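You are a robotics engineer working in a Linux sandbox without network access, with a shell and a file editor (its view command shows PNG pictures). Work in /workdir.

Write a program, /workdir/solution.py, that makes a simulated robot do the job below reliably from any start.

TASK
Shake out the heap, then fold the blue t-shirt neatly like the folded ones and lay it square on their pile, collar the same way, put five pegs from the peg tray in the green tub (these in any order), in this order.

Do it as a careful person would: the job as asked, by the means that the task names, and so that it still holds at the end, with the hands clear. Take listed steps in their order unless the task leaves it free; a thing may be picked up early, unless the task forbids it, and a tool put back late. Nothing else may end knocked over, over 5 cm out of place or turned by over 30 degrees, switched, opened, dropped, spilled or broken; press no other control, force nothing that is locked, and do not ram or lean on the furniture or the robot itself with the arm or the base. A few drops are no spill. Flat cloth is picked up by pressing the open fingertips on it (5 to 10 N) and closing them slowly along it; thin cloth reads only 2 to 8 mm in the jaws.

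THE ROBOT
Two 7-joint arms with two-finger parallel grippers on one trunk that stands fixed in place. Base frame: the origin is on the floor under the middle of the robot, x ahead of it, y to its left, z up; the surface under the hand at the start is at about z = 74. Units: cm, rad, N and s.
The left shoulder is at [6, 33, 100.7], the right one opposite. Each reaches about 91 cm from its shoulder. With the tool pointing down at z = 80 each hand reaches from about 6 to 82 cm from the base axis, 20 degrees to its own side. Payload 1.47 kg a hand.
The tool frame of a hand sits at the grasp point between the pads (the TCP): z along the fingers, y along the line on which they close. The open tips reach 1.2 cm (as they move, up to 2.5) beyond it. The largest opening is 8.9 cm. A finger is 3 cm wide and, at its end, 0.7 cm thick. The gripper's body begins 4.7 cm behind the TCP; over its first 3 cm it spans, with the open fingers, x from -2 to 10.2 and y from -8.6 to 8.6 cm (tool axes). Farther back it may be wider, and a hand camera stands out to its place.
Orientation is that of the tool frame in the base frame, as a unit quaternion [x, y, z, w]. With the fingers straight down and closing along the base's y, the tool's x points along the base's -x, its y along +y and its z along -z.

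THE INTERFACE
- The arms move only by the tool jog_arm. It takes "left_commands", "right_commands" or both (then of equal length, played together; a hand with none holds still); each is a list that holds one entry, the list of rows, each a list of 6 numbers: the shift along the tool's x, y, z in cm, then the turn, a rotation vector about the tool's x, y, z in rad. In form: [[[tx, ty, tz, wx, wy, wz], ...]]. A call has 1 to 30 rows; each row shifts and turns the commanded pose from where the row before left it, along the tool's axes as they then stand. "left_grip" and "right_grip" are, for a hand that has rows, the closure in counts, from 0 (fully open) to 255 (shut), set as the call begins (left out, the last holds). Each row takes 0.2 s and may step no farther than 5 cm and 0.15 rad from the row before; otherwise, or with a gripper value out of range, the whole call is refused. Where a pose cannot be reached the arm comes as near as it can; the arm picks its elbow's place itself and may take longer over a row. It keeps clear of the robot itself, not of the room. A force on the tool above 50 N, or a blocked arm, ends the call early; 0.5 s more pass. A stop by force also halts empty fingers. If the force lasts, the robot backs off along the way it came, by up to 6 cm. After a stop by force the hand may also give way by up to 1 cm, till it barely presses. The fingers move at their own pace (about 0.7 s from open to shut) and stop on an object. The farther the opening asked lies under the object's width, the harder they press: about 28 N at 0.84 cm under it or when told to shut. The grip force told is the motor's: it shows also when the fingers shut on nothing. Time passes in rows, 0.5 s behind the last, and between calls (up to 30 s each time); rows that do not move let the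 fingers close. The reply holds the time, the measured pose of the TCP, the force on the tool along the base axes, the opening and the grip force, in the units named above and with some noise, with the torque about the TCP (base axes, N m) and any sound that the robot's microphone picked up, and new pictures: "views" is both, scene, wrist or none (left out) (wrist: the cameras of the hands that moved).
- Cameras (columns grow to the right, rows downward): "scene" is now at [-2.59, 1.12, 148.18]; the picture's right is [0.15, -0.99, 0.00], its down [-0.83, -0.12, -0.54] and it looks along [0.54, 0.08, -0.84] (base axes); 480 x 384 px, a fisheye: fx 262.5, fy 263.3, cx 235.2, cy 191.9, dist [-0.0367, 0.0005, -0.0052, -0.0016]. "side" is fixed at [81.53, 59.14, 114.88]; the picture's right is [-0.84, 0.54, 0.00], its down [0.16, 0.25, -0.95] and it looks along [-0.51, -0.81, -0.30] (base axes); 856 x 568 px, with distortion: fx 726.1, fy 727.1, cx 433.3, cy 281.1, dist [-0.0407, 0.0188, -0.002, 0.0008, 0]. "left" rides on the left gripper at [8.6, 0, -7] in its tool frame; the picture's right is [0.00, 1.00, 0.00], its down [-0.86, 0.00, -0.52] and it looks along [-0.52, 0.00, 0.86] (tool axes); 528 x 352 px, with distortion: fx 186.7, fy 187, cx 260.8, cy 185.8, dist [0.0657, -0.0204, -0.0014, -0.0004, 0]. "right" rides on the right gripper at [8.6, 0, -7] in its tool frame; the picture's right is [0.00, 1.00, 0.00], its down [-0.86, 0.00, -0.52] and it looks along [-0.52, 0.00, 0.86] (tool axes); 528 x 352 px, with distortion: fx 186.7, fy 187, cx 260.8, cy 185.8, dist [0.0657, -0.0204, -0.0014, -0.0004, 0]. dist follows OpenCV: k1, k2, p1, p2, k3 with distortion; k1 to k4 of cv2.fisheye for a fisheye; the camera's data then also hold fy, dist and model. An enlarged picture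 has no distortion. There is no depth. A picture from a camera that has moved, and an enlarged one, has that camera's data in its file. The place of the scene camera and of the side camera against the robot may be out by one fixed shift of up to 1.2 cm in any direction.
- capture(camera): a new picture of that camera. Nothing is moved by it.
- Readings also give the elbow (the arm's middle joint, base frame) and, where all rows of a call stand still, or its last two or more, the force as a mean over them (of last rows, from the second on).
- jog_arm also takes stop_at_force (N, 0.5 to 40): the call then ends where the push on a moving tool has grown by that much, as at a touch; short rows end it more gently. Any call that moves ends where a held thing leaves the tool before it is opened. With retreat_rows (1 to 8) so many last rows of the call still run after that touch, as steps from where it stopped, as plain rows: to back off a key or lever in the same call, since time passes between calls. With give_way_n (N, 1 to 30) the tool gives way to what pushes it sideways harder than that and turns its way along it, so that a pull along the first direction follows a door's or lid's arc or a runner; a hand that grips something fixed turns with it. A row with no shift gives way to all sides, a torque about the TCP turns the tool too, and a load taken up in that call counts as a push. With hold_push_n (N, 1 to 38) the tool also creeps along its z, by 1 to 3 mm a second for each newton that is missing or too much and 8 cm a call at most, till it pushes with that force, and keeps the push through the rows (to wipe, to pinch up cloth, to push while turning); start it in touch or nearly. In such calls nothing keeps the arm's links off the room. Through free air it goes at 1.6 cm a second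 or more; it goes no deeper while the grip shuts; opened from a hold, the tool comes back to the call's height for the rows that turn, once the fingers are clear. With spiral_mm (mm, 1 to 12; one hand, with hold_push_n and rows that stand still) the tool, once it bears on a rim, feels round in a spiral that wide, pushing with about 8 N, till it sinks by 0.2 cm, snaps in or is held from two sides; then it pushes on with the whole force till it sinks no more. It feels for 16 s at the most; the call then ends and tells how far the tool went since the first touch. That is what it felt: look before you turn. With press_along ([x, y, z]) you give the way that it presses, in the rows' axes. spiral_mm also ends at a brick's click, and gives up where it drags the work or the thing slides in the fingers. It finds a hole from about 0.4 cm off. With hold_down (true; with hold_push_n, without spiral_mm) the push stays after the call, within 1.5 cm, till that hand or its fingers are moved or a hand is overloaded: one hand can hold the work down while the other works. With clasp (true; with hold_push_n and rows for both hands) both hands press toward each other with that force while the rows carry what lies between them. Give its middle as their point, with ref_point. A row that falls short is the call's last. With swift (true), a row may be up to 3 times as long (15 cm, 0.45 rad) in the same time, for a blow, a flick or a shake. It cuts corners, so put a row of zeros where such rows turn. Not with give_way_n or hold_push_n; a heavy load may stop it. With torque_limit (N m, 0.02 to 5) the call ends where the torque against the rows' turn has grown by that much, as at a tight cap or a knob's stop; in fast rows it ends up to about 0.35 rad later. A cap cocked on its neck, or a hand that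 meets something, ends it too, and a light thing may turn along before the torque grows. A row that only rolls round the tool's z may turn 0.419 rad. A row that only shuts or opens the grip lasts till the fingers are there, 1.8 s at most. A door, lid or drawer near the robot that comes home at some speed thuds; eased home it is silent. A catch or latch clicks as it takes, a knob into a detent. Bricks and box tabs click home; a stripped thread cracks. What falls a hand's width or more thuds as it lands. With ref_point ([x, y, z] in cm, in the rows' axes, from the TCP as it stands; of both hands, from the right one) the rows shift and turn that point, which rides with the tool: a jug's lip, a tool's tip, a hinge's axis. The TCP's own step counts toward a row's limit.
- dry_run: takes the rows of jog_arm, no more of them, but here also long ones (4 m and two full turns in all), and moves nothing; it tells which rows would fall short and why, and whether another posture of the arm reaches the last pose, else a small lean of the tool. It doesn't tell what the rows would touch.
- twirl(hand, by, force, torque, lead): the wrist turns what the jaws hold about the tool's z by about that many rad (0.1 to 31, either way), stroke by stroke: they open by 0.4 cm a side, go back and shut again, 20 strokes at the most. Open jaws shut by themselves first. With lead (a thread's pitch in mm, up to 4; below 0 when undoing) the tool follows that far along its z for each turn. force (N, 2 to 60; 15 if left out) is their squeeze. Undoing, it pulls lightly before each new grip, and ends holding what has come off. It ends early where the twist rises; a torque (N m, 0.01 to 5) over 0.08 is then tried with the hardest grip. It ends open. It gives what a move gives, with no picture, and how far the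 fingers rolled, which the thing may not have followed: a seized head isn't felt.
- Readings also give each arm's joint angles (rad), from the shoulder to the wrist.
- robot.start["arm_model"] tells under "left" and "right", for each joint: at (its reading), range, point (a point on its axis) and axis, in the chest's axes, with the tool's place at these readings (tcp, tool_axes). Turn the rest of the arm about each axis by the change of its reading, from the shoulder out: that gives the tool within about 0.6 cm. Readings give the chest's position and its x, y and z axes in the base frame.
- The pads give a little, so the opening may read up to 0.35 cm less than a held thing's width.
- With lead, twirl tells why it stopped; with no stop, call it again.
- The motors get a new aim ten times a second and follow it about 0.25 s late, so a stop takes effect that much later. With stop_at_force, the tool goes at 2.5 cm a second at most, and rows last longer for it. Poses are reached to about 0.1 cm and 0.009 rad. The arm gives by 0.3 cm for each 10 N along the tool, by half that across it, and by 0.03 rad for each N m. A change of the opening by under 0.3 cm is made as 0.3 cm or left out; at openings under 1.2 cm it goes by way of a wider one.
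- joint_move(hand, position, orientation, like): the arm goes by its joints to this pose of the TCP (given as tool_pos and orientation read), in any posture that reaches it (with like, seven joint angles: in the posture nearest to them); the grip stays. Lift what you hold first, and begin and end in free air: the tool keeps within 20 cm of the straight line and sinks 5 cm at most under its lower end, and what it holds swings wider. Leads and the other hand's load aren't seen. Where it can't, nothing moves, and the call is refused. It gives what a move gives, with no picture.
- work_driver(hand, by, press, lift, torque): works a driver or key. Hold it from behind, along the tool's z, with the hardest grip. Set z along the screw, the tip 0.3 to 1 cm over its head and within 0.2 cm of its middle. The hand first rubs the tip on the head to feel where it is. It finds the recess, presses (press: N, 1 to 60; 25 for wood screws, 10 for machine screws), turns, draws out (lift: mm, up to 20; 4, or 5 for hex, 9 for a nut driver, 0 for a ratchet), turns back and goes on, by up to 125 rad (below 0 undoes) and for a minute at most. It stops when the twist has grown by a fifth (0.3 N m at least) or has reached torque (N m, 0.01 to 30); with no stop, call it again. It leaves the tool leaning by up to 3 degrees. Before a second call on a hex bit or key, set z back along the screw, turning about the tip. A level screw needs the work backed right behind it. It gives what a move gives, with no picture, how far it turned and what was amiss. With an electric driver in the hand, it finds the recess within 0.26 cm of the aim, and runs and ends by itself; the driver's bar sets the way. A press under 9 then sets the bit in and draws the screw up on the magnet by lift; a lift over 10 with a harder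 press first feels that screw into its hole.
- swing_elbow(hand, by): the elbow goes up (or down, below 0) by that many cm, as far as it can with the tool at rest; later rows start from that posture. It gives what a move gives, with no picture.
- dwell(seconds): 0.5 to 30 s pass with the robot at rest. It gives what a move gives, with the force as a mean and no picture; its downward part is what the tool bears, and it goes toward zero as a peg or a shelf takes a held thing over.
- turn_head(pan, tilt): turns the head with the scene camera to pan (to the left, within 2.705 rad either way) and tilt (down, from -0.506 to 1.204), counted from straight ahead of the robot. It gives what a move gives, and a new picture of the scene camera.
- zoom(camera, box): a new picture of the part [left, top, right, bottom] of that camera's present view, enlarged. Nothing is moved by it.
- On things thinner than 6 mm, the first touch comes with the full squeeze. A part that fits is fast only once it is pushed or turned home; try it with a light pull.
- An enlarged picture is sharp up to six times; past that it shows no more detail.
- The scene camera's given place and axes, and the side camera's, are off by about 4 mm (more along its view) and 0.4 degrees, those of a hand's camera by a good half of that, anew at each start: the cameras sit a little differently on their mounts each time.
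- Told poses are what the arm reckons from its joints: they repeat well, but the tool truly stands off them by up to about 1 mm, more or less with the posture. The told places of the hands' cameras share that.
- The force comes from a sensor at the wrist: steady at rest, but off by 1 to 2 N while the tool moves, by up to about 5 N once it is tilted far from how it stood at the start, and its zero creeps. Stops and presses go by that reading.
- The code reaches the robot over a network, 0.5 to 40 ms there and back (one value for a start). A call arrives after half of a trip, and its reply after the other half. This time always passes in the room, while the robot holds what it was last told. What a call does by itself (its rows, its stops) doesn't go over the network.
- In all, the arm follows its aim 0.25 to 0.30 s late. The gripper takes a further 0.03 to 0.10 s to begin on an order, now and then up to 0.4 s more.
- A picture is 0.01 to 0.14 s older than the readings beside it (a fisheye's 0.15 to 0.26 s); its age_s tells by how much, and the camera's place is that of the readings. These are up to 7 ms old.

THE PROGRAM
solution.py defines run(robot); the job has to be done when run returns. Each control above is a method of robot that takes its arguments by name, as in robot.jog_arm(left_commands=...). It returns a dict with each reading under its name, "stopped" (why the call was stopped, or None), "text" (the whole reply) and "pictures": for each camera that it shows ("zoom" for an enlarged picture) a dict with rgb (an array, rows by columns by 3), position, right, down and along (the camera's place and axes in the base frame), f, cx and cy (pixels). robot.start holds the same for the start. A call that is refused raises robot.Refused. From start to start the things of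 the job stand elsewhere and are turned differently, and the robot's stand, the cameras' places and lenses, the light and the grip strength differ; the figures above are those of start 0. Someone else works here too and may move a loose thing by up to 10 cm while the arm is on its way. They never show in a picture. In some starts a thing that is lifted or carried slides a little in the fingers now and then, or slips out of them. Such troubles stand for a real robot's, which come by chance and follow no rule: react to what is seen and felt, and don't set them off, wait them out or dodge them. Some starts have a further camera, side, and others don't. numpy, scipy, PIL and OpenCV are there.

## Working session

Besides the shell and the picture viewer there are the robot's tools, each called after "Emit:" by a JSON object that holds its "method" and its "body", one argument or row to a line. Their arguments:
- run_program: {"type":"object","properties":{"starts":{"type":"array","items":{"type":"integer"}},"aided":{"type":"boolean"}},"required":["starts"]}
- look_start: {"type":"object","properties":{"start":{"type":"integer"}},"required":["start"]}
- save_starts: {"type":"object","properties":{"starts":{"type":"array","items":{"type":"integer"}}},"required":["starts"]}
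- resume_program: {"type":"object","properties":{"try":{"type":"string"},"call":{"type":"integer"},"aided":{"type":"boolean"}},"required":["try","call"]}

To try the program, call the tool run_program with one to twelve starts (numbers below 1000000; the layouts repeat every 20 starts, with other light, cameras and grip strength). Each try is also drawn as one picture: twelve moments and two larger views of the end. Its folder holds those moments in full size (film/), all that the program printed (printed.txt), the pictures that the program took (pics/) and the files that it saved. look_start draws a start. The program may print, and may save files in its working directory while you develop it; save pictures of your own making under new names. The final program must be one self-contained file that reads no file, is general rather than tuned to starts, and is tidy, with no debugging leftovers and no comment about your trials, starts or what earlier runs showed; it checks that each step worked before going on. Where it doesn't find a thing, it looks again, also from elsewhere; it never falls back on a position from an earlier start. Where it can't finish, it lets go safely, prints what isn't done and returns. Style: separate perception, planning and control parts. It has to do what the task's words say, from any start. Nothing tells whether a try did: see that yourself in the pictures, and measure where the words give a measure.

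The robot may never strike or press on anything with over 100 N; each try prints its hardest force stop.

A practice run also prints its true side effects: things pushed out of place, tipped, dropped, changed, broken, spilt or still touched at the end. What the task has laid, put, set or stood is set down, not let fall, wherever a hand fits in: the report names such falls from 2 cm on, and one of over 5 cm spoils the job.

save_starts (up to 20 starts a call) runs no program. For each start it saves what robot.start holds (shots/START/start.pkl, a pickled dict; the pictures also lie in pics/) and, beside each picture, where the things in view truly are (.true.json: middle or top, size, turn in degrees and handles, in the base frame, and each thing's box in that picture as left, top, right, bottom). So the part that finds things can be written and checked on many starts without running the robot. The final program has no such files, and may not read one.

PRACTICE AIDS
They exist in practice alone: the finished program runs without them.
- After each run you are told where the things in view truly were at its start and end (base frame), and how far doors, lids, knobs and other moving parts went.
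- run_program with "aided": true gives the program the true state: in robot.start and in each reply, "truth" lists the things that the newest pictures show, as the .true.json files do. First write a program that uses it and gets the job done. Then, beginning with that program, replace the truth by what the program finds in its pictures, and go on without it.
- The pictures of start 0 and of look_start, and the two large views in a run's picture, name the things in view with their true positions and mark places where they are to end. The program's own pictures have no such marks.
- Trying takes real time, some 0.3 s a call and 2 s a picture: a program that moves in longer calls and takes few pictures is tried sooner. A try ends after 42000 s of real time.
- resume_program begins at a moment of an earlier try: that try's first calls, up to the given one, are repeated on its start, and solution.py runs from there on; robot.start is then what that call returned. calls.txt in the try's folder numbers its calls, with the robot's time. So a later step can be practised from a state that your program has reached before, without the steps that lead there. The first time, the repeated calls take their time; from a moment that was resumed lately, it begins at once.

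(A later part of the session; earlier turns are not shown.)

Emit:
{"method": "run_program", "body": {
  "starts": [109,112,113,115,121,123,126,128,130,134,137,139],
  "aided": true
}}

```text
start 109: the program crashed; ended at 519 s after 262 calls; force stops 0; side effects: ts shirt is still touched; picture: runs/042_start109/film.png
truly, at the start (base frame, cm): blue t-shirt middle [56.3, 15.1, 78.4], its own corners (two of the hem, then the upper outer ends) [[65.8, 16.0, 74.5], [55.3, 13.3, 74.2], [64.3, 27.8, 75.1], [63.3, 9.2, 74.1]], the middle of its top edge [45.4, 18.3, 74.5], 12% lying open; peg middle [39.9, -36.3, 75.3], turned -76.0 degrees; tub top [56.7, -28.7, 74.4], turned -89.0 degrees; peg middle [39.0, -28.3, 75.3], turned -75.0 degrees; peg middle [37.4, -24.6, 75.3], turned -82.0 degrees; peg middle [38.2, -32.6, 75.3], turned -83.0 degrees; peg middle [35.7, -20.9, 75.3], turned -73.0 degrees; peg tray middle [38.2, -28.5, 74.6], turned -78.0 degrees; green tub middle [56.7, -28.7, 77.0], turned -89.0 degrees
truly, at the end (base frame, cm): blue t-shirt middle [65.4, 24.4, 77.2], its own corners (two of the hem, then the upper outer ends) [[44.9, 7.5, 75.0], [41.6, 12.9, 74.2], [64.0, 20.4, 75.0], [78.5, 27.6, 74.4]], the middle of its top edge [80.9, 26.6, 93.2], 27% lying open; peg middle [39.9, -36.3, 75.3], turned -76.0 degrees; tub top [56.7, -28.7, 74.4], turned -89.0 degrees; peg middle [39.0, -28.3, 75.3], turned -75.0 degrees; peg middle [37.4, -24.6, 75.3], turned -82.0 degrees; peg middle [38.2, -32.6, 75.3], turned -83.0 degrees; peg middle [35.7, -20.9, 75.3], turned -73.0 degrees; peg tray middle [38.2, -28.5, 74.6], turned -78.0 degrees
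Traceback (most recent call last):
  File "solution.py", line 1859, in run
    try: _run(robot)  #DEV
         ~~~~^^^^^^^
  File "solution.py", line 1854, in run
    for reason in job.do():
                  ~~~~~~^^
  File "solution.py", line 1842, in do
    undone = [self.shirt()]
              ~~~~~~~~~~^^
  File "solution.py", line 1816, in shirt
    self.stack(*self.fold(self.spread()))
                          ~~~~~~~~~~~^^
  File "solution.py", line 1374, in spread
    self.take_hem(self.take_ends())
                  ~~~~~~~~~~~~~~^^
  File "solution.py", line 1268, in take_ends
    arms.pinch([pinch_farthest(OTHER[first.hand], self.see(), self.room, arms.tip(first.hand)[:2])])
    ~~~~~~~~~~^^^^^^^^^^^^^^^^^^^^^^^^^^^^^^^^^^^^^^^^^^^^^^^^^^^^^^^^^^^^^^^^^^^^^^^^^^^^^^^^^^^^^^
  File "solution.py", line 1081, in pinch
    self.take_posture({pinch.hand: pinch.aim + vec(0, 0, 15 - 4 * pinch.lean, 0, 0, 0) for pinch in pinches})
    ~~~~~~~~~~~~~~~~~^^^^^^^^^^^^^^^^^^^^^^^^^^^^^^^^^^^^^^^^^^^^^^^^^^^^^^^^^^^^^^^^^^^^^^^^^^^^^^^^^^^^^^^^
  File "solution.py", line 963, in take_posture
    if hand in waiting and self._joint_move(hand, goals[hand]):
                           ~~~~~~~~~~~~~~~~^^^^^^^^^^^^^^^^^^^
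  File "solution.py", line 972, in _joint_move
    reply = self.call("joint_move", hand=hand, position=position.tolist(), like=like.tolist(),
  File "solution.py", line 905, in call
    if time.time() - _T0 > 8600: raise RuntimeError('DEV time is up')  #DEV
                                 ^^^^^^^^^^^^^^^^^^^^^^^^^^^^^^^^^^^^
RuntimeError: DEV time is up

start 112: the program crashed; ended at 371 s after 194 calls; force stops 0; side effects: ts shirt is still touched; picture: runs/042_start112/film.png
truly, at the start (base frame, cm): blue t-shirt middle [54.7, 19.7, 78.4], its own corners (two of the hem, then the upper outer ends) [[45.2, 18.8, 74.5], [55.7, 21.5, 74.2], [46.7, 7.0, 75.1], [47.7, 25.6, 74.1]], the middle of its top edge [65.6, 16.5, 74.5], 12% lying open; peg middle [37.8, -31.8, 75.3], turned -101.0 degrees; tub top [56.6, -24.2, 74.4], turned -91.0 degrees; peg middle [38.2, -35.9, 75.3], turned -94.0 degrees; peg middle [39.8, -28.0, 75.3], turned -93.0 degrees; peg middle [39.5, -24.0, 75.3], turned -100.0 degrees; peg middle [39.1, -19.9, 75.3], turned -91.0 degrees; peg tray middle [39.0, -27.9, 74.6], turned -96.0 degrees; green tub middle [56.6, -24.2, 77.0], turned -91.0 degrees
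truly, at the end (base frame, cm): blue t-shirt middle [57.6, 12.4, 76.8], its own corners (two of the hem, then the upper outer ends) [[78.7, 35.9, 87.7], [80.8, -6.4, 89.6], [41.7, -5.6, 76.1], [37.1, 38.6, 75.5]], the middle of its top edge [28.9, 7.7, 74.6], 70% lying open; peg middle [37.8, -31.8, 75.3], turned -101.0 degrees; tub top [56.6, -24.2, 74.4], turned -91.0 degrees; peg middle [38.2, -35.9, 75.3], turned -94.0 degrees; peg middle [39.8, -28.0, 75.3], turned -93.0 degrees; peg middle [39.5, -24.0, 75.3], turned -100.0 degrees; peg middle [39.1, -19.9, 75.3], turned -91.0 degrees; green tub middle [56.6, -24.2, 77.0], turned -91.0 degrees; laundry basket middle [80.9, -39.0, 78.0], turned -93.0 degrees; folded t-shirt middle [51.9, 62.6, 77.4], turned -91.0 degrees; folded t-shirt middle [53.3, 62.6, 75.4], turned -92.0 degrees; linen tray middle [52.4, 62.6, 74.6], turned -91.0 degrees
Traceback (most recent call last):
  File "solution.py", line 1859, in run
    try: _run(robot)  #DEV
         ~~~~^^^^^^^
  File "solution.py", line 1854, in run
    for reason in job.do():
                  ~~~~~~^^
  File "solution.py", line 1842, in do
    undone = [self.shirt()]
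              ~~~~~~~~~~^^
  File "solution.py", line 1816, in shirt
    self.stack(*self.fold(self.spread()))
                          ~~~~~~~~~~~^^
  File "solution.py", line 1389, in spread
    self.lay_out(lane, half)
    ~~~~~~~~~~~~^^^^^^^^^^^^
  File "solution.py", line 1342, in lay_out
    self.arms.move(abreast(lane, 1, half, HANG, inward), abreast(lane, 2, half, HANG - 6, inward),
    ~~~~~~~~~~~~~~^^^^^^^^^^^^^^^^^^^^^^^^^^^^^^^^^^^^^^^^^^^^^^^^^^^^^^^^^^^^^^^^^^^^^^^^^^^^^^^^
  File "solution.py", line 1017, in move
    row = self._play(self._path(waypoints, hands, step, 0.4 if options.get("swift") else 0.135), hands, options)
  File "solution.py", line 1050, in _play
    stopped = self.call("jog_arm", **arguments)["stopped"]
              ~~~~~~~~~^^^^^^^^^^^^^^^^^^^^^^^^
  File "solution.py", line 905, in call
    if time.time() - _T0 > 8600: raise RuntimeError('DEV time is up')  #DEV
                                 ^^^^^^^^^^^^^^^^^^^^^^^^^^^^^^^^^^^^
RuntimeError: DEV time is up

start 113: the program crashed; ended at 469 s after 248 calls; force stops 0; side effects: ts linen was pushed out of place; ts linen is still touched; picture: runs/042_start113/film.png
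truly, at the start (base frame, cm): blue t-shirt middle [54.7, 9.7, 78.4], its own corners (two of the hem, then the upper outer ends) [[45.2, 8.8, 74.5], [55.7, 11.5, 74.2], [46.7, -3.0, 75.1], [47.7, 15.7, 74.1]], the middle of its top edge [65.6, 6.5, 74.5], 12% lying open; peg middle [40.9, -22.3, 75.3], turned 77.0 degrees; tub top [57.7, -32.7, 74.4], turned -94.0 degrees; peg middle [38.1, -29.9, 75.3], turned 78.0 degrees; peg middle [37.7, -38.0, 75.3], turned 80.0 degrees; peg middle [37.9, -34.0, 75.3], turned 71.0 degrees; peg middle [40.7, -26.4, 75.3], turned 70.0 degrees; peg tray middle [38.9, -30.1, 74.6], turned 75.0 degrees; green tub middle [57.7, -32.7, 77.0], turned -94.0 degrees
truly, at the end (base frame, cm): blue t-shirt middle [71.9, 2.3, 76.8], its own corners (two of the hem, then the upper outer ends) [[55.6, 6.9, 74.2], [50.8, -0.5, 74.2], [72.0, -3.2, 74.1], [65.3, 7.5, 74.1]], the middle of its top edge [74.2, 2.7, 74.4], 18% lying open; peg middle [40.9, -22.3, 75.3], turned 77.0 degrees; tub top [57.7, -32.7, 74.4], turned -94.0 degrees; peg middle [38.1, -29.9, 75.3], turned 78.0 degrees; peg middle [37.7, -38.0, 75.3], turned 80.0 degrees; peg middle [37.9, -34.0, 75.3], turned 71.0 degrees; peg middle [40.7, -26.4, 75.3], turned 70.0 degrees; folded t-shirt middle [57.4, 46.1, 75.4], turned -14.0 degrees; folded t-shirt middle [57.4, 45.0, 77.4], turned -14.0 degrees; linen tray middle [57.4, 45.4, 74.6], turned -14.0 degrees; peg tray middle [38.9, -30.1, 74.6], turned 75.0 degrees; green tub middle [57.7, -32.7, 77.0], turned -94.0 degrees
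Traceback (most recent call last):
  File "solution.py", line 1859, in run
    try: _run(robot)  #DEV
         ~~~~^^^^^^^
  File "solution.py", line 1854, in run
    for reason in job.do():
                  ~~~~~~^^
  File "solution.py", line 1842, in do
    undone = [self.shirt()]
              ~~~~~~~~~~^^
  File "solution.py", line 1815, in shirt
    self.return_tray()
    ~~~~~~~~~~~~~~~~^^
  File "solution.py", line 1710, in return_tray
    self.stroke(grip, way[::-1])
    ~~~~~~~~~~~^^^^^^^^^^^^^^^^^
  File "solution.py", line 1580, in stroke
    if self.slide_tray(grip, way[min(passed + 1, len(way) - 1):]):
       ~~~~~~~~~~~~~~~^^^^^^^^^^^^^^^^^^^^^^^^^^^^^^^^^^^^^^^^^^^
  File "solution.py", line 1567, in slide_tray
    arrived = arms.move(*[rim(frame, 0.3) for frame in between(start, end)], step=1, stop_at_force=35) and holds()
              ~~~~~~~~~^^^^^^^^^^^^^^^^^^^^^^^^^^^^^^^^^^^^^^^^^^^^^^^^^^^^^^^^^^^^^^^^^^^^^^^^^^^^^^^
  File "solution.py", line 1017, in move
    row = self._play(self._path(waypoints, hands, step, 0.4 if options.get("swift") else 0.135), hands, options)
  File "solution.py", line 1050, in _play
    stopped = self.call("jog_arm", **arguments)["stopped"]
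              ~~~~~~~~~^^^^^^^^^^^^^^^^^^^^^^^^
  File "solution.py", line 905, in call
    if time.time() - _T0 > 8600: raise RuntimeError('DEV time is up')  #DEV
                                 ^^^^^^^^^^^^^^^^^^^^^^^^^^^^^^^^^^^^
RuntimeError: DEV time is up

start 115: the program crashed; ended at 367 s after 192 calls; force stops 0; side effects: ts shirt is still touched; picture: runs/042_start115/film.png
truly, at the start (base frame, cm): blue t-shirt middle [54.7, 19.7, 78.4], its own corners (two of the hem, then the upper outer ends) [[45.2, 18.8, 74.5], [55.7, 21.5, 74.2], [46.7, 7.0, 75.1], [47.7, 25.6, 74.1]], the middle of its top edge [65.6, 16.5, 74.5], 12% lying open; peg middle [36.2, -42.1, 75.3], turned 85.0 degrees; tub top [55.6, -23.4, 74.4], turned -104.0 degrees; peg middle [36.0, -34.0, 75.3], turned 83.0 degrees; peg middle [38.2, -26.2, 75.3], turned 82.0 degrees; peg middle [38.3, -30.3, 75.3], turned 75.0 degrees; peg middle [36.1, -38.0, 75.3], turned 76.0 degrees; peg tray middle [36.8, -34.1, 74.6], turned 80.0 degrees; green tub middle [55.6, -23.4, 77.0], turned -104.0 degrees
truly, at the end (base frame, cm): blue t-shirt middle [60.9, 18.8, 78.0], its own corners (two of the hem, then the upper outer ends) [[76.9, 38.5, 90.2], [78.6, -2.4, 93.4], [48.9, -6.3, 74.1], [46.7, 44.0, 74.7]], the middle of its top edge [31.6, 17.3, 74.2], 67% lying open; peg middle [36.2, -42.1, 75.3], turned 85.0 degrees; tub top [55.6, -23.5, 74.4], turned -104.0 degrees; peg middle [36.0, -34.0, 75.3], turned 83.0 degrees; peg middle [38.2, -26.2, 75.3], turned 82.0 degrees; peg middle [38.3, -30.3, 75.3], turned 75.0 degrees; peg middle [36.1, -38.0, 75.3], turned 76.0 degrees; green tub middle [55.6, -23.5, 77.0], turned -104.0 degrees; laundry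 basket middle [81.6, -37.8, 78.0], turned -86.0 degrees; folded t-shirt middle [52.8, 63.8, 77.4], turned -90.0 degrees; folded t-shirt middle [54.2, 63.9, 75.4], turned -91.0 degrees; linen tray middle [53.2, 63.9, 74.6], turned -91.0 degrees
Traceback (most recent call last):
  File "solution.py", line 1859, in run
    try: _run(robot)  #DEV
         ~~~~^^^^^^^
  File "solution.py", line 1854, in run
    for reason in job.do():
                  ~~~~~~^^
  File "solution.py", line 1842, in do
    undone = [self.shirt()]
              ~~~~~~~~~~^^
  File "solution.py", line 1816, in shirt
    self.stack(*self.fold(self.spread()))
                          ~~~~~~~~~~~^^
  File "solution.py", line 1389, in spread
    self.lay_out(lane, half)
    ~~~~~~~~~~~~^^^^^^^^^^^^
  File "solution.py", line 1342, in lay_out
    self.arms.move(abreast(lane, 1, half, HANG, inward), abreast(lane, 2, half, HANG - 6, inward),
    ~~~~~~~~~~~~~~^^^^^^^^^^^^^^^^^^^^^^^^^^^^^^^^^^^^^^^^^^^^^^^^^^^^^^^^^^^^^^^^^^^^^^^^^^^^^^^^
  File "solution.py", line 1017, in move
    row = self._play(self._path(waypoints, hands, step, 0.4 if options.get("swift") else 0.135), hands, options)
  File "solution.py", line 1050, in _play
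    stopped = self.call("jog_arm", **arguments)["stopped"]
              ~~~~~~~~~^^^^^^^^^^^^^^^^^^^^^^^^
  File "solution.py", line 905, in call
    if time.time() - _T0 > 8600: raise RuntimeError('DEV time is up')  #DEV
                                 ^^^^^^^^^^^^^^^^^^^^^^^^^^^^^^^^^^^^
RuntimeError: DEV time is up

start 121: the program crashed; ended at 437 s after 231 calls; force stops 0; side effects: ts linen was pushed out of place; ts shirt is still touched; picture: runs/042_start121/film.png
truly, at the start (base frame, cm): blue t-shirt middle [54.7, 19.7, 78.4], its own corners (two of the hem, then the upper outer ends) [[45.2, 18.8, 74.5], [55.7, 21.5, 74.2], [46.7, 7.0, 75.1], [47.7, 25.6, 74.1]], the middle of its top edge [65.6, 16.5, 74.5], 12% lying open; peg middle [35.5, -28.1, 75.3], turned -92.0 degrees; tub top [55.8, -22.6, 74.4], turned -76.0 degrees; peg middle [34.3, -44.0, 75.3], turned -95.0 degrees; peg middle [36.1, -36.2, 75.3], turned -94.0 degrees; peg middle [34.0, -40.0, 75.3], turned -102.0 degrees; peg middle [35.8, -32.1, 75.3], turned -101.0 degrees; green tub middle [55.8, -22.6, 77.0], turned -76.0 degrees; peg tray middle [35.3, -36.1, 74.6], turned -97.0 degrees
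truly, at the end (base frame, cm): blue t-shirt middle [76.4, 8.6, 76.9], its own corners (two of the hem, then the upper outer ends) [[77.1, 15.2, 74.1], [80.7, 3.7, 74.1], [71.4, -1.9, 74.3], [64.9, 15.7, 74.4]], the middle of its top edge [78.0, 14.0, 74.2], 14% lying open; peg middle [35.5, -28.1, 75.3], turned -92.0 degrees; tub top [55.8, -22.6, 74.4], turned -76.0 degrees; peg middle [34.3, -44.0, 75.3], turned -95.0 degrees; peg middle [36.1, -36.2, 75.3], turned -94.0 degrees; peg middle [34.0, -40.0, 75.3], turned -102.0 degrees; peg middle [35.8, -32.1, 75.3], turned -101.0 degrees; peg tray middle [35.3, -36.1, 74.6], turned -97.0 degrees; green tub middle [55.8, -22.6, 77.0], turned -76.0 degrees
Traceback (most recent call last):
  File "solution.py", line 1859, in run
    try: _run(robot)  #DEV
         ~~~~^^^^^^^
  File "solution.py", line 1854, in run
    for reason in job.do():
                  ~~~~~~^^
  File "solution.py", line 1842, in do
    undone = [self.shirt()]
              ~~~~~~~~~~^^
  File "solution.py", line 1814, in shirt
    self.clear_tray()
    ~~~~~~~~~~~~~~~^^
  File "solution.py", line 1693, in clear_tray
    arms.move(at(8, 0, 77), at(26, 0, 52), at(46, 0, 26), at(52, 0, 3), step=4)
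    ~~~~~~~~~^^^^^^^^^^^^^^^^^^^^^^^^^^^^^^^^^^^^^^^^^^^^^^^^^^^^^^^^^^^^^^^^^^
  File "solution.py", line 1017, in move
    row = self._play(self._path(waypoints, hands, step, 0.4 if options.get("swift") else 0.135), hands, options)
  File "solution.py", line 1050, in _play
    stopped = self.call("jog_arm", **arguments)["stopped"]
              ~~~~~~~~~^^^^^^^^^^^^^^^^^^^^^^^^
  File "solution.py", line 905, in call
    if time.time() - _T0 > 8600: raise RuntimeError('DEV time is up')  #DEV
                                 ^^^^^^^^^^^^^^^^^^^^^^^^^^^^^^^^^^^^
RuntimeError: DEV time is up

start 123: the program crashed; ended at 486 s after 250 calls; force stops 0; side effects: ts shirt is still touched; picture: runs/042_start123/film.png
truly, at the start (base frame, cm): blue t-shirt middle [54.7, 4.7, 78.4], its own corners (two of the hem, then the upper outer ends) [[45.2, 3.8, 74.5], [55.7, 6.5, 74.2], [46.7, -8.0, 75.1], [47.7, 10.7, 74.1]], the middle of its top edge [65.6, 1.5, 74.5], 12% lying open; peg middle [38.4, -34.8, 75.3], turned 98.0 degrees; tub top [61.3, -34.2, 74.4], turned -84.0 degrees; peg middle [39.5, -42.8, 75.3], turned 99.0 degrees; peg middle [41.2, -46.5, 75.3], turned 108.0 degrees; peg middle [37.8, -39.1, 75.3], turned 106.0 degrees; peg middle [36.7, -31.1, 75.3], turned 105.0 degrees; peg tray middle [38.6, -38.9, 74.6], turned 103.0 degrees; green tub middle [61.3, -34.2, 77.0], turned -84.0 degrees
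truly, at the end (base frame, cm): blue t-shirt middle [47.9, 0.2, 136.1], its own corners (two of the hem, then the upper outer ends) [[45.1, 34.0, 142.3], [52.0, 8.9, 111.4], [41.8, -29.2, 142.0], [51.5, 20.9, 136.1]], the middle of its top edge [47.7, -7.9, 138.6], 19% lying open; peg middle [38.4, -34.8, 75.3], turned 98.0 degrees; tub top [61.3, -34.1, 74.4], turned -85.0 degrees; peg middle [39.5, -42.8, 75.3], turned 99.0 degrees; peg middle [41.2, -46.5, 75.3], turned 108.0 degrees; peg middle [37.8, -39.1, 75.3], turned 106.0 degrees; peg middle [36.7, -31.1, 75.3], turned 105.0 degrees; white brush gear middle [78.5, -24.4, 167.7], turned -90.0 degrees; white brush gear middle [78.5, -15.1, 167.7], turned -90.0 degrees; short brush middle [80.0, 27.1, 169.0], turned -90.0 degrees
Traceback (most recent call last):
  File "solution.py", line 1859, in run
    try: _run(robot)  #DEV
         ~~~~^^^^^^^
  File "solution.py", line 1854, in run
    for reason in job.do():
                  ~~~~~~^^
  File "solution.py", line 1842, in do
    undone = [self.shirt()]
              ~~~~~~~~~~^^
  File "solution.py", line 1816, in shirt
    self.stack(*self.fold(self.spread()))
                          ~~~~~~~~~~~^^
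  File "solution.py", line 1374, in spread
    self.take_hem(self.take_ends())
    ~~~~~~~~~~~~~^^^^^^^^^^^^^^^^^^
  File "solution.py", line 1299, in take_hem
    span = self.shake_open(offset)
  File "solution.py", line 1280, in shake_open
    arms.tighten(2.4, 4)
    ~~~~~~~~~~~~^^^^^^^^
  File "solution.py", line 1114, in tighten
    self.nudge({hand: [side * across * step / 2] for hand, side in SIDE.items()})
    ~~~~~~~~~~^^^^^^^^^^^^^^^^^^^^^^^^^^^^^^^^^^^^^^^^^^^^^^^^^^^^^^^^^^^^^^^^^^^
  File "solution.py", line 1064, in nudge
    stopped = self.call("jog_arm", **options)["stopped"]
              ~~~~~~~~~^^^^^^^^^^^^^^^^^^^^^^
  File "solution.py", line 905, in call
    if time.time() - _T0 > 8600: raise RuntimeError('DEV time is up')  #DEV
                                 ^^^^^^^^^^^^^^^^^^^^^^^^^^^^^^^^^^^^
RuntimeError: DEV time is up

start 126: the program crashed; ended at 514 s after 265 calls; force stops 0; side effects: ts shirt is still touched; picture: runs/042_start126/film.png
truly, at the start (base frame, cm): blue t-shirt middle [51.3, 5.1, 78.4], its own corners (two of the hem, then the upper outer ends) [[60.8, 6.0, 74.5], [50.3, 3.3, 74.2], [59.3, 17.8, 75.1], [58.3, -0.8, 74.1]], the middle of its top edge [40.4, 8.3, 74.5], 12% lying open; peg middle [33.0, -31.1, 75.3], turned 81.0 degrees; tub top [52.6, -37.7, 74.4], turned -86.0 degrees; peg middle [32.9, -39.2, 75.3], turned 83.0 degrees; peg middle [32.9, -35.2, 75.3], turned 74.0 degrees; peg middle [35.4, -23.4, 75.3], turned 80.0 degrees; peg middle [35.3, -27.5, 75.3], turned 73.0 degrees; green tub middle [52.6, -37.7, 77.0], turned -86.0 degrees; peg tray middle [33.7, -31.2, 74.6], turned 78.0 degrees
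truly, at the end (base frame, cm): blue t-shirt middle [38.7, 7.2, 118.5], its own corners (two of the hem, then the upper outer ends) [[35.8, 10.6, 82.3], [34.2, 1.2, 87.1], [38.4, 1.3, 126.8], [44.9, 7.5, 112.1]], the middle of its top edge [41.5, 5.1, 149.1], 8% lying open; peg middle [33.0, -31.1, 75.3], turned 81.0 degrees; tub top [52.6, -37.7, 74.4], turned -86.0 degrees; peg middle [32.9, -39.2, 75.3], turned 83.0 degrees; peg middle [32.9, -35.2, 75.3], turned 74.0 degrees; peg middle [35.4, -23.4, 75.3], turned 80.0 degrees; peg middle [35.3, -27.5, 75.3], turned 73.0 degrees; folded t-shirt middle [48.2, 54.3, 77.4], turned -91.0 degrees; folded t-shirt middle [49.6, 54.2, 75.4], turned -92.0 degrees; linen tray middle [48.7, 54.3, 74.6], turned -92.0 degrees; short brush middle [75.0, 13.7, 169.0], turned -90.0 degrees; white brush gear middle [73.5, -19.4, 167.7], turned -90.0 degrees; short brush middle [75.0, 22.9, 169.0], turned -90.0 degrees
Traceback (most recent call last):
  File "solution.py", line 1859, in run
    try: _run(robot)  #DEV
         ~~~~^^^^^^^
  File "solution.py", line 1854, in run
    for reason in job.do():
                  ~~~~~~^^
  File "solution.py", line 1842, in do
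    undone = [self.shirt()]
              ~~~~~~~~~~^^
  File "solution.py", line 1816, in shirt
    self.stack(*self.fold(self.spread()))
                          ~~~~~~~~~~~^^
  File "solution.py", line 1374, in spread
    self.take_hem(self.take_ends())
                  ~~~~~~~~~~~~~~^^
  File "solution.py", line 1266, in take_ends
    self.trail(first.hand, first.hanging_yaw())
    ~~~~~~~~~~^^^^^^^^^^^^^^^^^^^^^^^^^^^^^^^^^
  File "solution.py", line 1257, in trail
    arms.shake(vec(0, 0, 11), 3)
    ~~~~~~~~~~^^^^^^^^^^^^^^^^^^
  File "solution.py", line 1121, in shake
    self.nudge({hand: rows for hand in self.holding}, 3, swift=True)
    ~~~~~~~~~~^^^^^^^^^^^^^^^^^^^^^^^^^^^^^^^^^^^^^^^^^^^^^^^^^^^^^^
  File "solution.py", line 1064, in nudge
    stopped = self.call("jog_arm", **options)["stopped"]
              ~~~~~~~~~^^^^^^^^^^^^^^^^^^^^^^
  File "solution.py", line 905, in call
    if time.time() - _T0 > 8600: raise RuntimeError('DEV time is up')  #DEV
                                 ^^^^^^^^^^^^^^^^^^^^^^^^^^^^^^^^^^^^
RuntimeError: DEV time is up

start 128: the program crashed; ended at 276 s after 142 calls; force stops 0; side effects: ts shirt is still touched; picture: runs/042_start128/film.png
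truly, at the start (base frame, cm): blue t-shirt middle [56.3, 10.2, 78.4], its own corners (two of the hem, then the upper outer ends) [[65.8, 11.1, 74.5], [55.3, 8.3, 74.2], [64.3, 22.8, 75.1], [63.3, 4.2, 74.1]], the middle of its top edge [45.4, 13.3, 74.5], 12% lying open; peg middle [41.1, -33.0, 75.3], turned -88.0 degrees; tub top [59.4, -32.5, 74.4], turned -83.0 degrees; peg middle [40.4, -29.0, 75.3], turned -95.0 degrees; peg middle [39.7, -25.0, 75.3], turned -86.0 degrees; peg middle [40.2, -41.0, 75.3], turned -89.0 degrees; peg middle [39.5, -37.0, 75.3], turned -96.0 degrees; peg tray middle [40.3, -33.0, 74.6], turned -91.0 degrees; green tub middle [59.4, -32.5, 77.0], turned -83.0 degrees
truly, at the end (base frame, cm): blue t-shirt middle [65.1, 13.5, 76.5], its own corners (two of the hem, then the upper outer ends) [[79.2, 24.6, 84.2], [78.6, -4.8, 83.8], [38.1, -3.9, 75.0], [67.9, 25.4, 74.1]], the middle of its top edge [46.6, 18.7, 74.9], 41% lying open; peg middle [41.1, -33.0, 75.3], turned -88.0 degrees; tub top [59.4, -32.5, 74.4], turned -83.0 degrees; peg middle [40.4, -29.0, 75.3], turned -95.0 degrees; peg middle [39.7, -25.0, 75.3], turned -86.0 degrees; peg middle [40.2, -41.0, 75.3], turned -89.0 degrees; peg middle [39.5, -37.0, 75.3], turned -96.0 degrees; green tub middle [59.4, -32.5, 77.0], turned -83.0 degrees; laundry basket middle [84.9, -45.1, 78.0], turned -90.0 degrees
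Traceback (most recent call last):
  File "solution.py", line 1859, in run
    try: _run(robot)  #DEV
         ~~~~^^^^^^^
  File "solution.py", line 1854, in run
    for reason in job.do():
                  ~~~~~~^^
  File "solution.py", line 1842, in do
    undone = [self.shirt()]
              ~~~~~~~~~~^^
  File "solution.py", line 1816, in shirt
    self.stack(*self.fold(self.spread()))
                          ~~~~~~~~~~~^^
  File "solution.py", line 1374, in spread
    self.take_hem(self.take_ends())
    ~~~~~~~~~~~~~^^^^^^^^^^^^^^^^^^
  File "solution.py", line 1299, in take_hem
    span = self.shake_open(offset)
  File "solution.py", line 1285, in shake_open
    arms.move(at(8, half, HANG), at(8, half, HANG - 10), at(34, half, TABLE + 33), at(51, min(half, 24), TABLE + 13),
    ~~~~~~~~~^^^^^^^^^^^^^^^^^^^^^^^^^^^^^^^^^^^^^^^^^^^^^^^^^^^^^^^^^^^^^^^^^^^^^^^^^^^^^^^^^^^^^^^^^^^^^^^^^^^^^^^^
  File "solution.py", line 1017, in move
    row = self._play(self._path(waypoints, hands, step, 0.4 if options.get("swift") else 0.135), hands, options)
  File "solution.py", line 1050, in _play
    stopped = self.call("jog_arm", **arguments)["stopped"]
              ~~~~~~~~~^^^^^^^^^^^^^^^^^^^^^^^^
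  File "solution.py", line 905, in call
    if time.time() - _T0 > 8600: raise RuntimeError('DEV time is up')  #DEV
                                 ^^^^^^^^^^^^^^^^^^^^^^^^^^^^^^^^^^^^
RuntimeError: DEV time is up

start 130: the program crashed; ended at 509 s after 268 calls; force stops 0; side effects: ts shirt is still touched; picture: runs/042_start130/film.png
truly, at the start (base frame, cm): blue t-shirt middle [49.7, 14.7, 78.4], its own corners (two of the hem, then the upper outer ends) [[40.2, 13.8, 74.5], [50.7, 16.5, 74.2], [41.7, 2.0, 75.1], [42.7, 20.6, 74.1]], the middle of its top edge [60.6, 11.5, 74.5], 12% lying open; peg middle [34.1, -40.5, 75.3], turned -90.0 degrees; tub top [52.4, -30.8, 74.4], turned -91.0 degrees; peg middle [35.2, -32.5, 75.3], turned -89.0 degrees; peg middle [33.4, -36.5, 75.3], turned -97.0 degrees; peg middle [34.5, -28.5, 75.3], turned -96.0 degrees; peg middle [33.9, -24.5, 75.3], turned -87.0 degrees; peg tray middle [34.4, -32.5, 74.6], turned -92.0 degrees; green tub middle [52.4, -30.8, 77.0], turned -91.0 degrees
truly, at the end (base frame, cm): blue t-shirt middle [65.9, -0.5, 76.8], its own corners (two of the hem, then the upper outer ends) [[46.0, 2.4, 74.2], [44.6, -2.8, 74.8], [65.0, -2.2, 74.1], [55.7, 7.4, 75.0]], the middle of its top edge [67.4, 4.0, 75.0], 18% lying open; peg middle [34.1, -40.5, 75.3], turned -90.0 degrees; tub top [52.4, -30.8, 74.4], turned -91.0 degrees; peg middle [35.2, -32.5, 75.3], turned -89.0 degrees; peg middle [33.4, -36.5, 75.3], turned -97.0 degrees; peg middle [34.5, -28.5, 75.3], turned -96.0 degrees; peg middle [33.9, -24.5, 75.3], turned -87.0 degrees; green tub middle [52.4, -30.8, 77.0], turned -91.0 degrees; peg tray middle [34.4, -32.5, 74.6], turned -92.0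 degrees
Traceback (most recent call last):
  File "solution.py", line 1859, in run
    try: _run(robot)  #DEV
         ~~~~^^^^^^^
  File "solution.py", line 1854, in run
    for reason in job.do():
                  ~~~~~~^^
  File "solution.py", line 1842, in do
    undone = [self.shirt()]
              ~~~~~~~~~~^^
  File "solution.py", line 1816, in shirt
    self.stack(*self.fold(self.spread()))
                          ~~~~~~~~~~~^^
  File "solution.py", line 1374, in spread
    self.take_hem(self.take_ends())
                  ~~~~~~~~~~~~~~^^
  File "solution.py", line 1265, in take_ends
    arms.pinch([first])
    ~~~~~~~~~~^^^^^^^^^
  File "solution.py", line 1085, in pinch
    self.move({hand: goal + vec(0, 0, 4, 0, 0, 0) for hand, goal in near.items()}, near,
    ~~~~~~~~~^^^^^^^^^^^^^^^^^^^^^^^^^^^^^^^^^^^^^^^^^^^^^^^^^^^^^^^^^^^^^^^^^^^^^^^^^^^
  File "solution.py", line 1017, in move
    row = self._play(self._path(waypoints, hands, step, 0.4 if options.get("swift") else 0.135), hands, options)
  File "solution.py", line 1050, in _play
    stopped = self.call("jog_arm", **arguments)["stopped"]
              ~~~~~~~~~^^^^^^^^^^^^^^^^^^^^^^^^
  File "solution.py", line 905, in call
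    if time.time() - _T0 > 8600: raise RuntimeError('DEV time is up')  #DEV
                                 ^^^^^^^^^^^^^^^^^^^^^^^^^^^^^^^^^^^^
RuntimeError: DEV time is up

start 134: the program crashed; ended at 341 s after 175 calls; force stops 0; side effects: ts shirt is still touched; picture: runs/042_start134/film.png
truly, at the start (base frame, cm): blue t-shirt middle [56.3, 15.2, 78.4], its own corners (two of the hem, then the upper outer ends) [[65.8, 16.1, 74.5], [55.3, 13.3, 74.2], [64.3, 27.8, 75.1], [63.3, 9.2, 74.1]], the middle of its top edge [45.4, 18.3, 74.5], 12% lying open; peg middle [35.3, -25.1, 75.3], turned -98.0 degrees; tub top [53.9, -26.2, 74.4], turned -70.0 degrees; peg middle [36.4, -17.1, 75.3], turned -97.0 degrees; peg middle [37.0, -21.1, 75.3], turned -90.0 degrees; peg middle [35.8, -13.1, 75.3], turned -88.0 degrees; peg middle [35.9, -29.1, 75.3], turned -91.0 degrees; green tub middle [53.9, -26.2, 77.0], turned -70.0 degrees; peg tray middle [36.2, -21.1, 74.6], turned -93.0 degrees
truly, at the end (base frame, cm): blue t-shirt middle [74.0, 22.2, 75.8], its own corners (two of the hem, then the upper outer ends) [[80.4, 41.0, 74.6], [54.4, 24.5, 74.2], [82.0, -3.4, 80.1], [64.3, 43.2, 74.6]], the middle of its top edge [67.7, 8.1, 74.4], 33% lying open; peg middle [35.3, -25.1, 75.3], turned -98.0 degrees; tub top [53.9, -26.2, 74.4], turned -70.0 degrees; peg middle [36.4, -17.1, 75.3], turned -97.0 degrees; peg middle [37.0, -21.1, 75.3], turned -90.0 degrees; peg middle [35.8, -13.1, 75.3], turned -88.0 degrees; peg middle [35.9, -29.1, 75.3], turned -91.0 degrees; laundry basket middle [84.1, -36.5, 78.0], turned -71.0 degrees; green tub middle [53.9, -26.2, 77.0], turned -70.0 degrees; folded t-shirt middle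 [59.3, 63.2, 77.4], turned -94.0 degrees; folded t-shirt middle [60.6, 62.8, 75.4], turned -94.0 degrees; linen tray middle [59.8, 63.2, 74.6], turned -94.0 degrees
Traceback (most recent call last):
  File "solution.py", line 1859, in run
    try: _run(robot)  #DEV
         ~~~~^^^^^^^
  File "solution.py", line 1854, in run
    for reason in job.do():
                  ~~~~~~^^
  File "solution.py", line 1842, in do
    undone = [self.shirt()]
              ~~~~~~~~~~^^
  File "solution.py", line 1816, in shirt
    self.stack(*self.fold(self.spread()))
                          ~~~~~~~~~~~^^
  File "solution.py", line 1381, in spread
    self.take_hem()
    ~~~~~~~~~~~~~^^
  File "solution.py", line 1321, in take_hem
    arms.pinch([pinch])
    ~~~~~~~~~~^^^^^^^^^
  File "solution.py", line 1081, in pinch
    self.take_posture({pinch.hand: pinch.aim + vec(0, 0, 15 - 4 * pinch.lean, 0, 0, 0) for pinch in pinches})
    ~~~~~~~~~~~~~~~~~^^^^^^^^^^^^^^^^^^^^^^^^^^^^^^^^^^^^^^^^^^^^^^^^^^^^^^^^^^^^^^^^^^^^^^^^^^^^^^^^^^^^^^^^
  File "solution.py", line 960, in take_posture
    self.lift(goals)
    ~~~~~~~~~^^^^^^^
  File "solution.py", line 956, in lift
    self.move(low)
    ~~~~~~~~~^^^^^
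  File "solution.py", line 1017, in move
    row = self._play(self._path(waypoints, hands, step, 0.4 if options.get("swift") else 0.135), hands, options)
  File "solution.py", line 1050, in _play
    stopped = self.call("jog_arm", **arguments)["stopped"]
              ~~~~~~~~~^^^^^^^^^^^^^^^^^^^^^^^^
  File "solution.py", line 905, in call
    if time.time() - _T0 > 8600: raise RuntimeError('DEV time is up')  #DEV
                                 ^^^^^^^^^^^^^^^^^^^^^^^^^^^^^^^^^^^^
RuntimeError: DEV time is up

start 137: the program crashed; ended at 446 s after 228 calls; force stops 0; side effects: ts linen was pushed out of place; ts shirt is still touched; picture: runs/042_start137/film.png
truly, at the start (base frame, cm): blue t-shirt middle [51.3, 15.1, 78.4], its own corners (two of the hem, then the upper outer ends) [[60.8, 16.0, 74.5], [50.3, 13.3, 74.2], [59.3, 27.8, 75.1], [58.3, 9.2, 74.1]], the middle of its top edge [40.4, 18.3, 74.5], 12% lying open; peg middle [34.7, -27.2, 75.3], turned -81.0 degrees; tub top [54.0, -22.9, 74.4], turned -84.0 degrees; peg middle [32.3, -19.4, 75.3], turned -79.0 degrees; peg middle [34.7, -35.2, 75.3], turned -82.0 degrees; peg middle [33.5, -31.3, 75.3], turned -89.0 degrees; peg middle [33.5, -23.3, 75.3], turned -88.0 degrees; peg tray middle [33.9, -27.3, 74.6], turned -84.0 degrees; green tub middle [54.0, -22.9, 77.0], turned -84.0 degrees
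truly, at the end (base frame, cm): blue t-shirt middle [45.0, 43.7, 79.6], its own corners (two of the hem, then the upper outer ends) [[43.5, 57.0, 78.6], [54.8, 56.6, 79.9], [40.3, 48.9, 79.3], [46.6, 44.9, 78.5]], the middle of its top edge [43.9, 62.0, 78.7], 27% lying open; peg middle [34.7, -27.2, 75.3], turned -81.0 degrees; tub top [54.0, -22.9, 74.4], turned -84.0 degrees; peg middle [32.3, -19.4, 75.3], turned -79.0 degrees; peg middle [34.7, -35.2, 75.3], turned -82.0 degrees; peg middle [33.5, -31.3, 75.3], turned -89.0 degrees; peg middle [33.5, -23.3, 75.3], turned -88.0 degrees; folded t-shirt middle [44.7, 45.8, 77.4], turned -1.0 degrees; folded t-shirt middle [44.6, 47.1, 75.4], turned -1.0 degrees; linen tray middle [44.5, 46.1, 74.6], turned -1.0 degrees; peg tray middle [33.9, -27.3, 74.6], turned -84.0 degrees; green tub middle [54.0, -22.9, 77.0], turned -84.0 degrees
Traceback (most recent call last):
  File "solution.py", line 1700, in pinch_either
    self.arms.pinch(pinches[:1])
    ~~~~~~~~~~~~~~~^^^^^^^^^^^^^
  File "solution.py", line 1097, in pinch
    raise Trouble("the fingers did not get hold of the cloth")
<run_path>.Trouble: the fingers did not get hold of the cloth

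During handling of the above exception, another exception occurred:

Traceback (most recent call last):
  File "solution.py", line 1859, in run
    try: _run(robot)  #DEV
         ~~~~^^^^^^^
  File "solution.py", line 1854, in run
    for reason in job.do():
                  ~~~~~~^^
  File "solution.py", line 1842, in do
    undone = [self.shirt()]
              ~~~~~~~~~~^^
  File "solution.py", line 1814, in shirt
    self.clear_tray()
    ~~~~~~~~~~~~~~~^^
  File "solution.py", line 1687, in clear_tray
    hand = self.pinch_either(pinches)
  File "solution.py", line 1703, in pinch_either
    self.arms.pinch(pinches[1:])
    ~~~~~~~~~~~~~~~^^^^^^^^^^^^^
  File "solution.py", line 1089, in pinch
    self.still(near, 6, jaws=0, hold_push_n=push, press_along=down)
    ~~~~~~~~~~^^^^^^^^^^^^^^^^^^^^^^^^^^^^^^^^^^^^^^^^^^^^^^^^^^^^^
  File "solution.py", line 1076, in still
    self.call("jog_arm", **options)
    ~~~~~~~~~^^^^^^^^^^^^^^^^^^^^^^
  File "solution.py", line 905, in call
    if time.time() - _T0 > 8600: raise RuntimeError('DEV time is up')  #DEV
                                 ^^^^^^^^^^^^^^^^^^^^^^^^^^^^^^^^^^^^
RuntimeError: DEV time is up

start 139: the program crashed; ended at 343 s after 184 calls; force stops 0; side effects: ts shirt is still touched; picture: runs/042_start139/film.png
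truly, at the start (base frame, cm): blue t-shirt middle [49.7, 14.7, 78.4], its own corners (two of the hem, then the upper outer ends) [[40.2, 13.8, 74.5], [50.7, 16.5, 74.2], [41.7, 2.0, 75.1], [42.7, 20.6, 74.1]], the middle of its top edge [60.6, 11.5, 74.5], 12% lying open; peg middle [31.3, -35.7, 75.3], turned -92.0 degrees; tub top [48.8, -32.5, 74.4], turned -94.0 degrees; peg middle [32.7, -31.7, 75.3], turned -84.0 degrees; peg middle [32.3, -39.7, 75.3], turned -85.0 degrees; peg middle [31.7, -27.7, 75.3], turned -91.0 degrees; peg middle [30.7, -23.8, 75.3], turned -82.0 degrees; green tub middle [48.8, -32.5, 77.0], turned -94.0 degrees; peg tray middle [31.9, -31.7, 74.6], turned -87.0 degrees
truly, at the end (base frame, cm): blue t-shirt middle [51.9, 11.2, 74.7], its own corners (two of the hem, then the upper outer ends) [[38.5, 32.8, 76.2], [40.8, -11.3, 76.6], [44.0, -15.3, 76.1], [43.0, 37.8, 76.3]], the middle of its top edge [32.7, 9.8, 74.2], 49% lying open; peg middle [31.3, -35.7, 75.3], turned -92.0 degrees; tub top [48.8, -32.5, 74.4], turned -94.0 degrees; peg middle [32.7, -31.7, 75.3], turned -84.0 degrees; peg middle [32.3, -39.7, 75.3], turned -85.0 degrees; peg middle [31.7, -27.7, 75.3], turned -91.0 degrees; peg middle [30.7, -23.8, 75.3], turned -82.0 degrees; green tub middle [48.8, -32.5, 77.0], turned -94.0 degrees; peg tray middle [31.9, -31.7, 74.6], turned -87.0 degrees; folded t-shirt middle [45.0, 58.3, 77.4], turned -89.0 degrees; folded t-shirt middle [46.2, 58.6, 75.4], turned -89.0 degrees; linen tray middle [45.5, 58.4, 74.6], turned -89.0 degrees
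Traceback (most recent call last):
  File "solution.py", line 1859, in run
    try: _run(robot)  #DEV
         ~~~~^^^^^^^
  File "solution.py", line 1854, in run
    for reason in job.do():
                  ~~~~~~^^
  File "solution.py", line 1842, in do
    undone = [self.shirt()]
              ~~~~~~~~~~^^
  File "solution.py", line 1816, in shirt
    self.stack(*self.fold(self.spread()))
                ~~~~~~~~~^^^^^^^^^^^^^^^
  File "solution.py", line 1519, in fold
    frame = self.fold_right(self.fold_across(frame, length), offset - 0.7)
                            ~~~~~~~~~~~~~~~~^^^^^^^^^^^^^^^
  File "solution.py", line 1444, in fold_across
    self.turn_over(flap, corrections=5)
    ~~~~~~~~~~~~~~^^^^^^^^^^^^^^^^^^^^^
  File "solution.py", line 1433, in turn_over
    arms.release(SIDE, dict.fromkeys(SIDE, -2.2 * flap.crease.u), 2.2)
    ~~~~~~~~~~~~^^^^^^^^^^^^^^^^^^^^^^^^^^^^^^^^^^^^^^^^^^^^^^^^^^^^^^
  File "solution.py", line 1102, in release
    self.still(hands, jaws=opening)
    ~~~~~~~~~~^^^^^^^^^^^^^^^^^^^^^
  File "solution.py", line 1076, in still
    self.call("jog_arm", **options)
    ~~~~~~~~~^^^^^^^^^^^^^^^^^^^^^^
  File "solution.py", line 905, in call
    if time.time() - _T0 > 8600: raise RuntimeError('DEV time is up')  #DEV
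                                 ^^^^^^^^^^^^^^^^^^^^^^^^^^^^^^^^^^^^
RuntimeError: DEV time is up
```

```bash
cd /workdir; ls; ls runs | tail -30; ls runs/042_start109; wc -l dev/src/*.py tmp/final_v7.py
```

```text
__pycache__
dev
pics
runs
shots
solution.py
start0
tmp
038_start54
038_start57
038_start58
038_start59
039_start49
040_start49
041_start100
041_start101
041_start102
041_start104
041_start105
041_start107
041_start109
041_start111
041_start112
041_start113
041_start115
041_start116
042_start109
042_start112
042_start113
042_start115
042_start121
042_start123
042_start126
042_start128
042_start130
042_start134
042_start137
042_start139
calls.txt
film
film.png
log.txt
pics
printed.txt
solution.py
stack201.pkl
   146 dev/src/a_head.py
   121 dev/src/b_cam.py
   312 dev/src/c_see.py
   307 dev/src/d_plan.py
   250 dev/src/e_ctl.py
   724 dev/src/f_job.py
  1745 tmp/final_v7.py
  3605 total
```

```bash
cd /workdir; cp tmp/final_v7.py solution.py; for s in 109 113 121 123 126 130 137; do echo "== $s"; grep -E "VARIANT|not the hem|no room|STACK|beyond end|AMISS|TROUBLE|STOPPED|REFUSED|SHORT|MISS" runs/042_start$s/log.txt | grep -v "'name'" | sed -E 's/ L \[.*//; s/ left \[.*//' | cut -c1-200; done
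```

```text
== 109
VARIANT 0
      beyond end,left,right [0.7 0.3 0.4]
      beyond end,left,right [1.  0.4 0.7]
   STACK scoop 0.0258 [ 9.8 -1.5] beyond 1.04 height 4.05
AMISS injected
   MISS ['left']
== 113
VARIANT 0
      beyond end,left,right [1.7 0.7 0.8]
      beyond end,left,right [0.  0.6 0.5]
   STACK scoop 0.0370 [ 8.8 -0.5] beyond 1.73 height 3.0
AMISS injected
   MISS ['left']
   MISS ['left']
   MISS ['left']
== 121
VARIANT 0
      beyond end,left,right [1.7 0.7 0.6]
      beyond end,left,right [0.2 0.2 2. ]
   STACK scoop 0.0274 [ 8.9 -1.5] beyond 1.99 height 3.0
AMISS injected
   MISS ['left']
   MISS ['left']
   MISS ['left']
== 123
VARIANT 0
   REFUSED
   REFUSED
   SHORT [['left', array([ 49.4, -14.9,  89.5,   0.1,   0. ,   0.1]), array([ 48.6, -11.4,  90. ]), [0.54, 0.62, 0.41, 1.34, -0.29, 1.29, 1.06]]] ['left hand out of reach, approached as far as the arm
   SHORT [['left', array([ 49.4, -14.9,  89.5,   0.1,   0. ,   0.1]), array([ 48.6, -11.4,  90.6]), [0.54, 0.62, 0.41, 1.32, -0.29, 1.31, 1.06]]] ['left hand out of reach, approached as far as the arm
   SHORT [['left', array([ 49.4, -14.9,  89.5,   0.1,   0. ,   0.1]), array([ 48.6, -11.4,  90.6]), [0.54, 0.62, 0.41, 1.32, -0.29, 1.31, 1.06]]] ['left hand out of reach, approached as far as the arm
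   SHORT [['left', array([ 49.4, -14.9,  89.5,   0.1,   0. ,   0.1]), array([ 48.6, -11.4,  90.6]), [0.54, 0.62, 0.41, 1.32, -0.29, 1.31, 1.06]]] ['left hand out of reach, approached as far as the arm
TROUBLE a place was out of reach
== 126
VARIANT 0
      beyond end,left,right [ 0.6  0.5 -0.3]
      beyond end,left,right [ 0.3  0.5 -0.5]
   STACK scoop 0.0325 [ 9.6 -0.5] beyond 0.57 height 3.6
AMISS injected
   MISS ['left']
   MISS ['right']
== 130
VARIANT 0
      beyond end,left,right [ 0.9 -0.5 -0. ]
      beyond end,left,right [ 1.2 -0.5  0.3]
   STACK scoop 0.0341 [ 9.7 -1. ] beyond 1.19 height 3.0
AMISS injected
   MISS ['left']
   MISS ['left']
   MISS ['left']
== 137
VARIANT 0
      beyond end,left,right [ 0.2 -0.2  0.2]
      beyond end,left,right [ 1.5 -0.3 -0. ]
   STACK scoop 0.0324 [10. -1.] beyond 1.46 height 3.0
AMISS injected
   MISS ['left']
   MISS ['left']
   MISS ['left']
```

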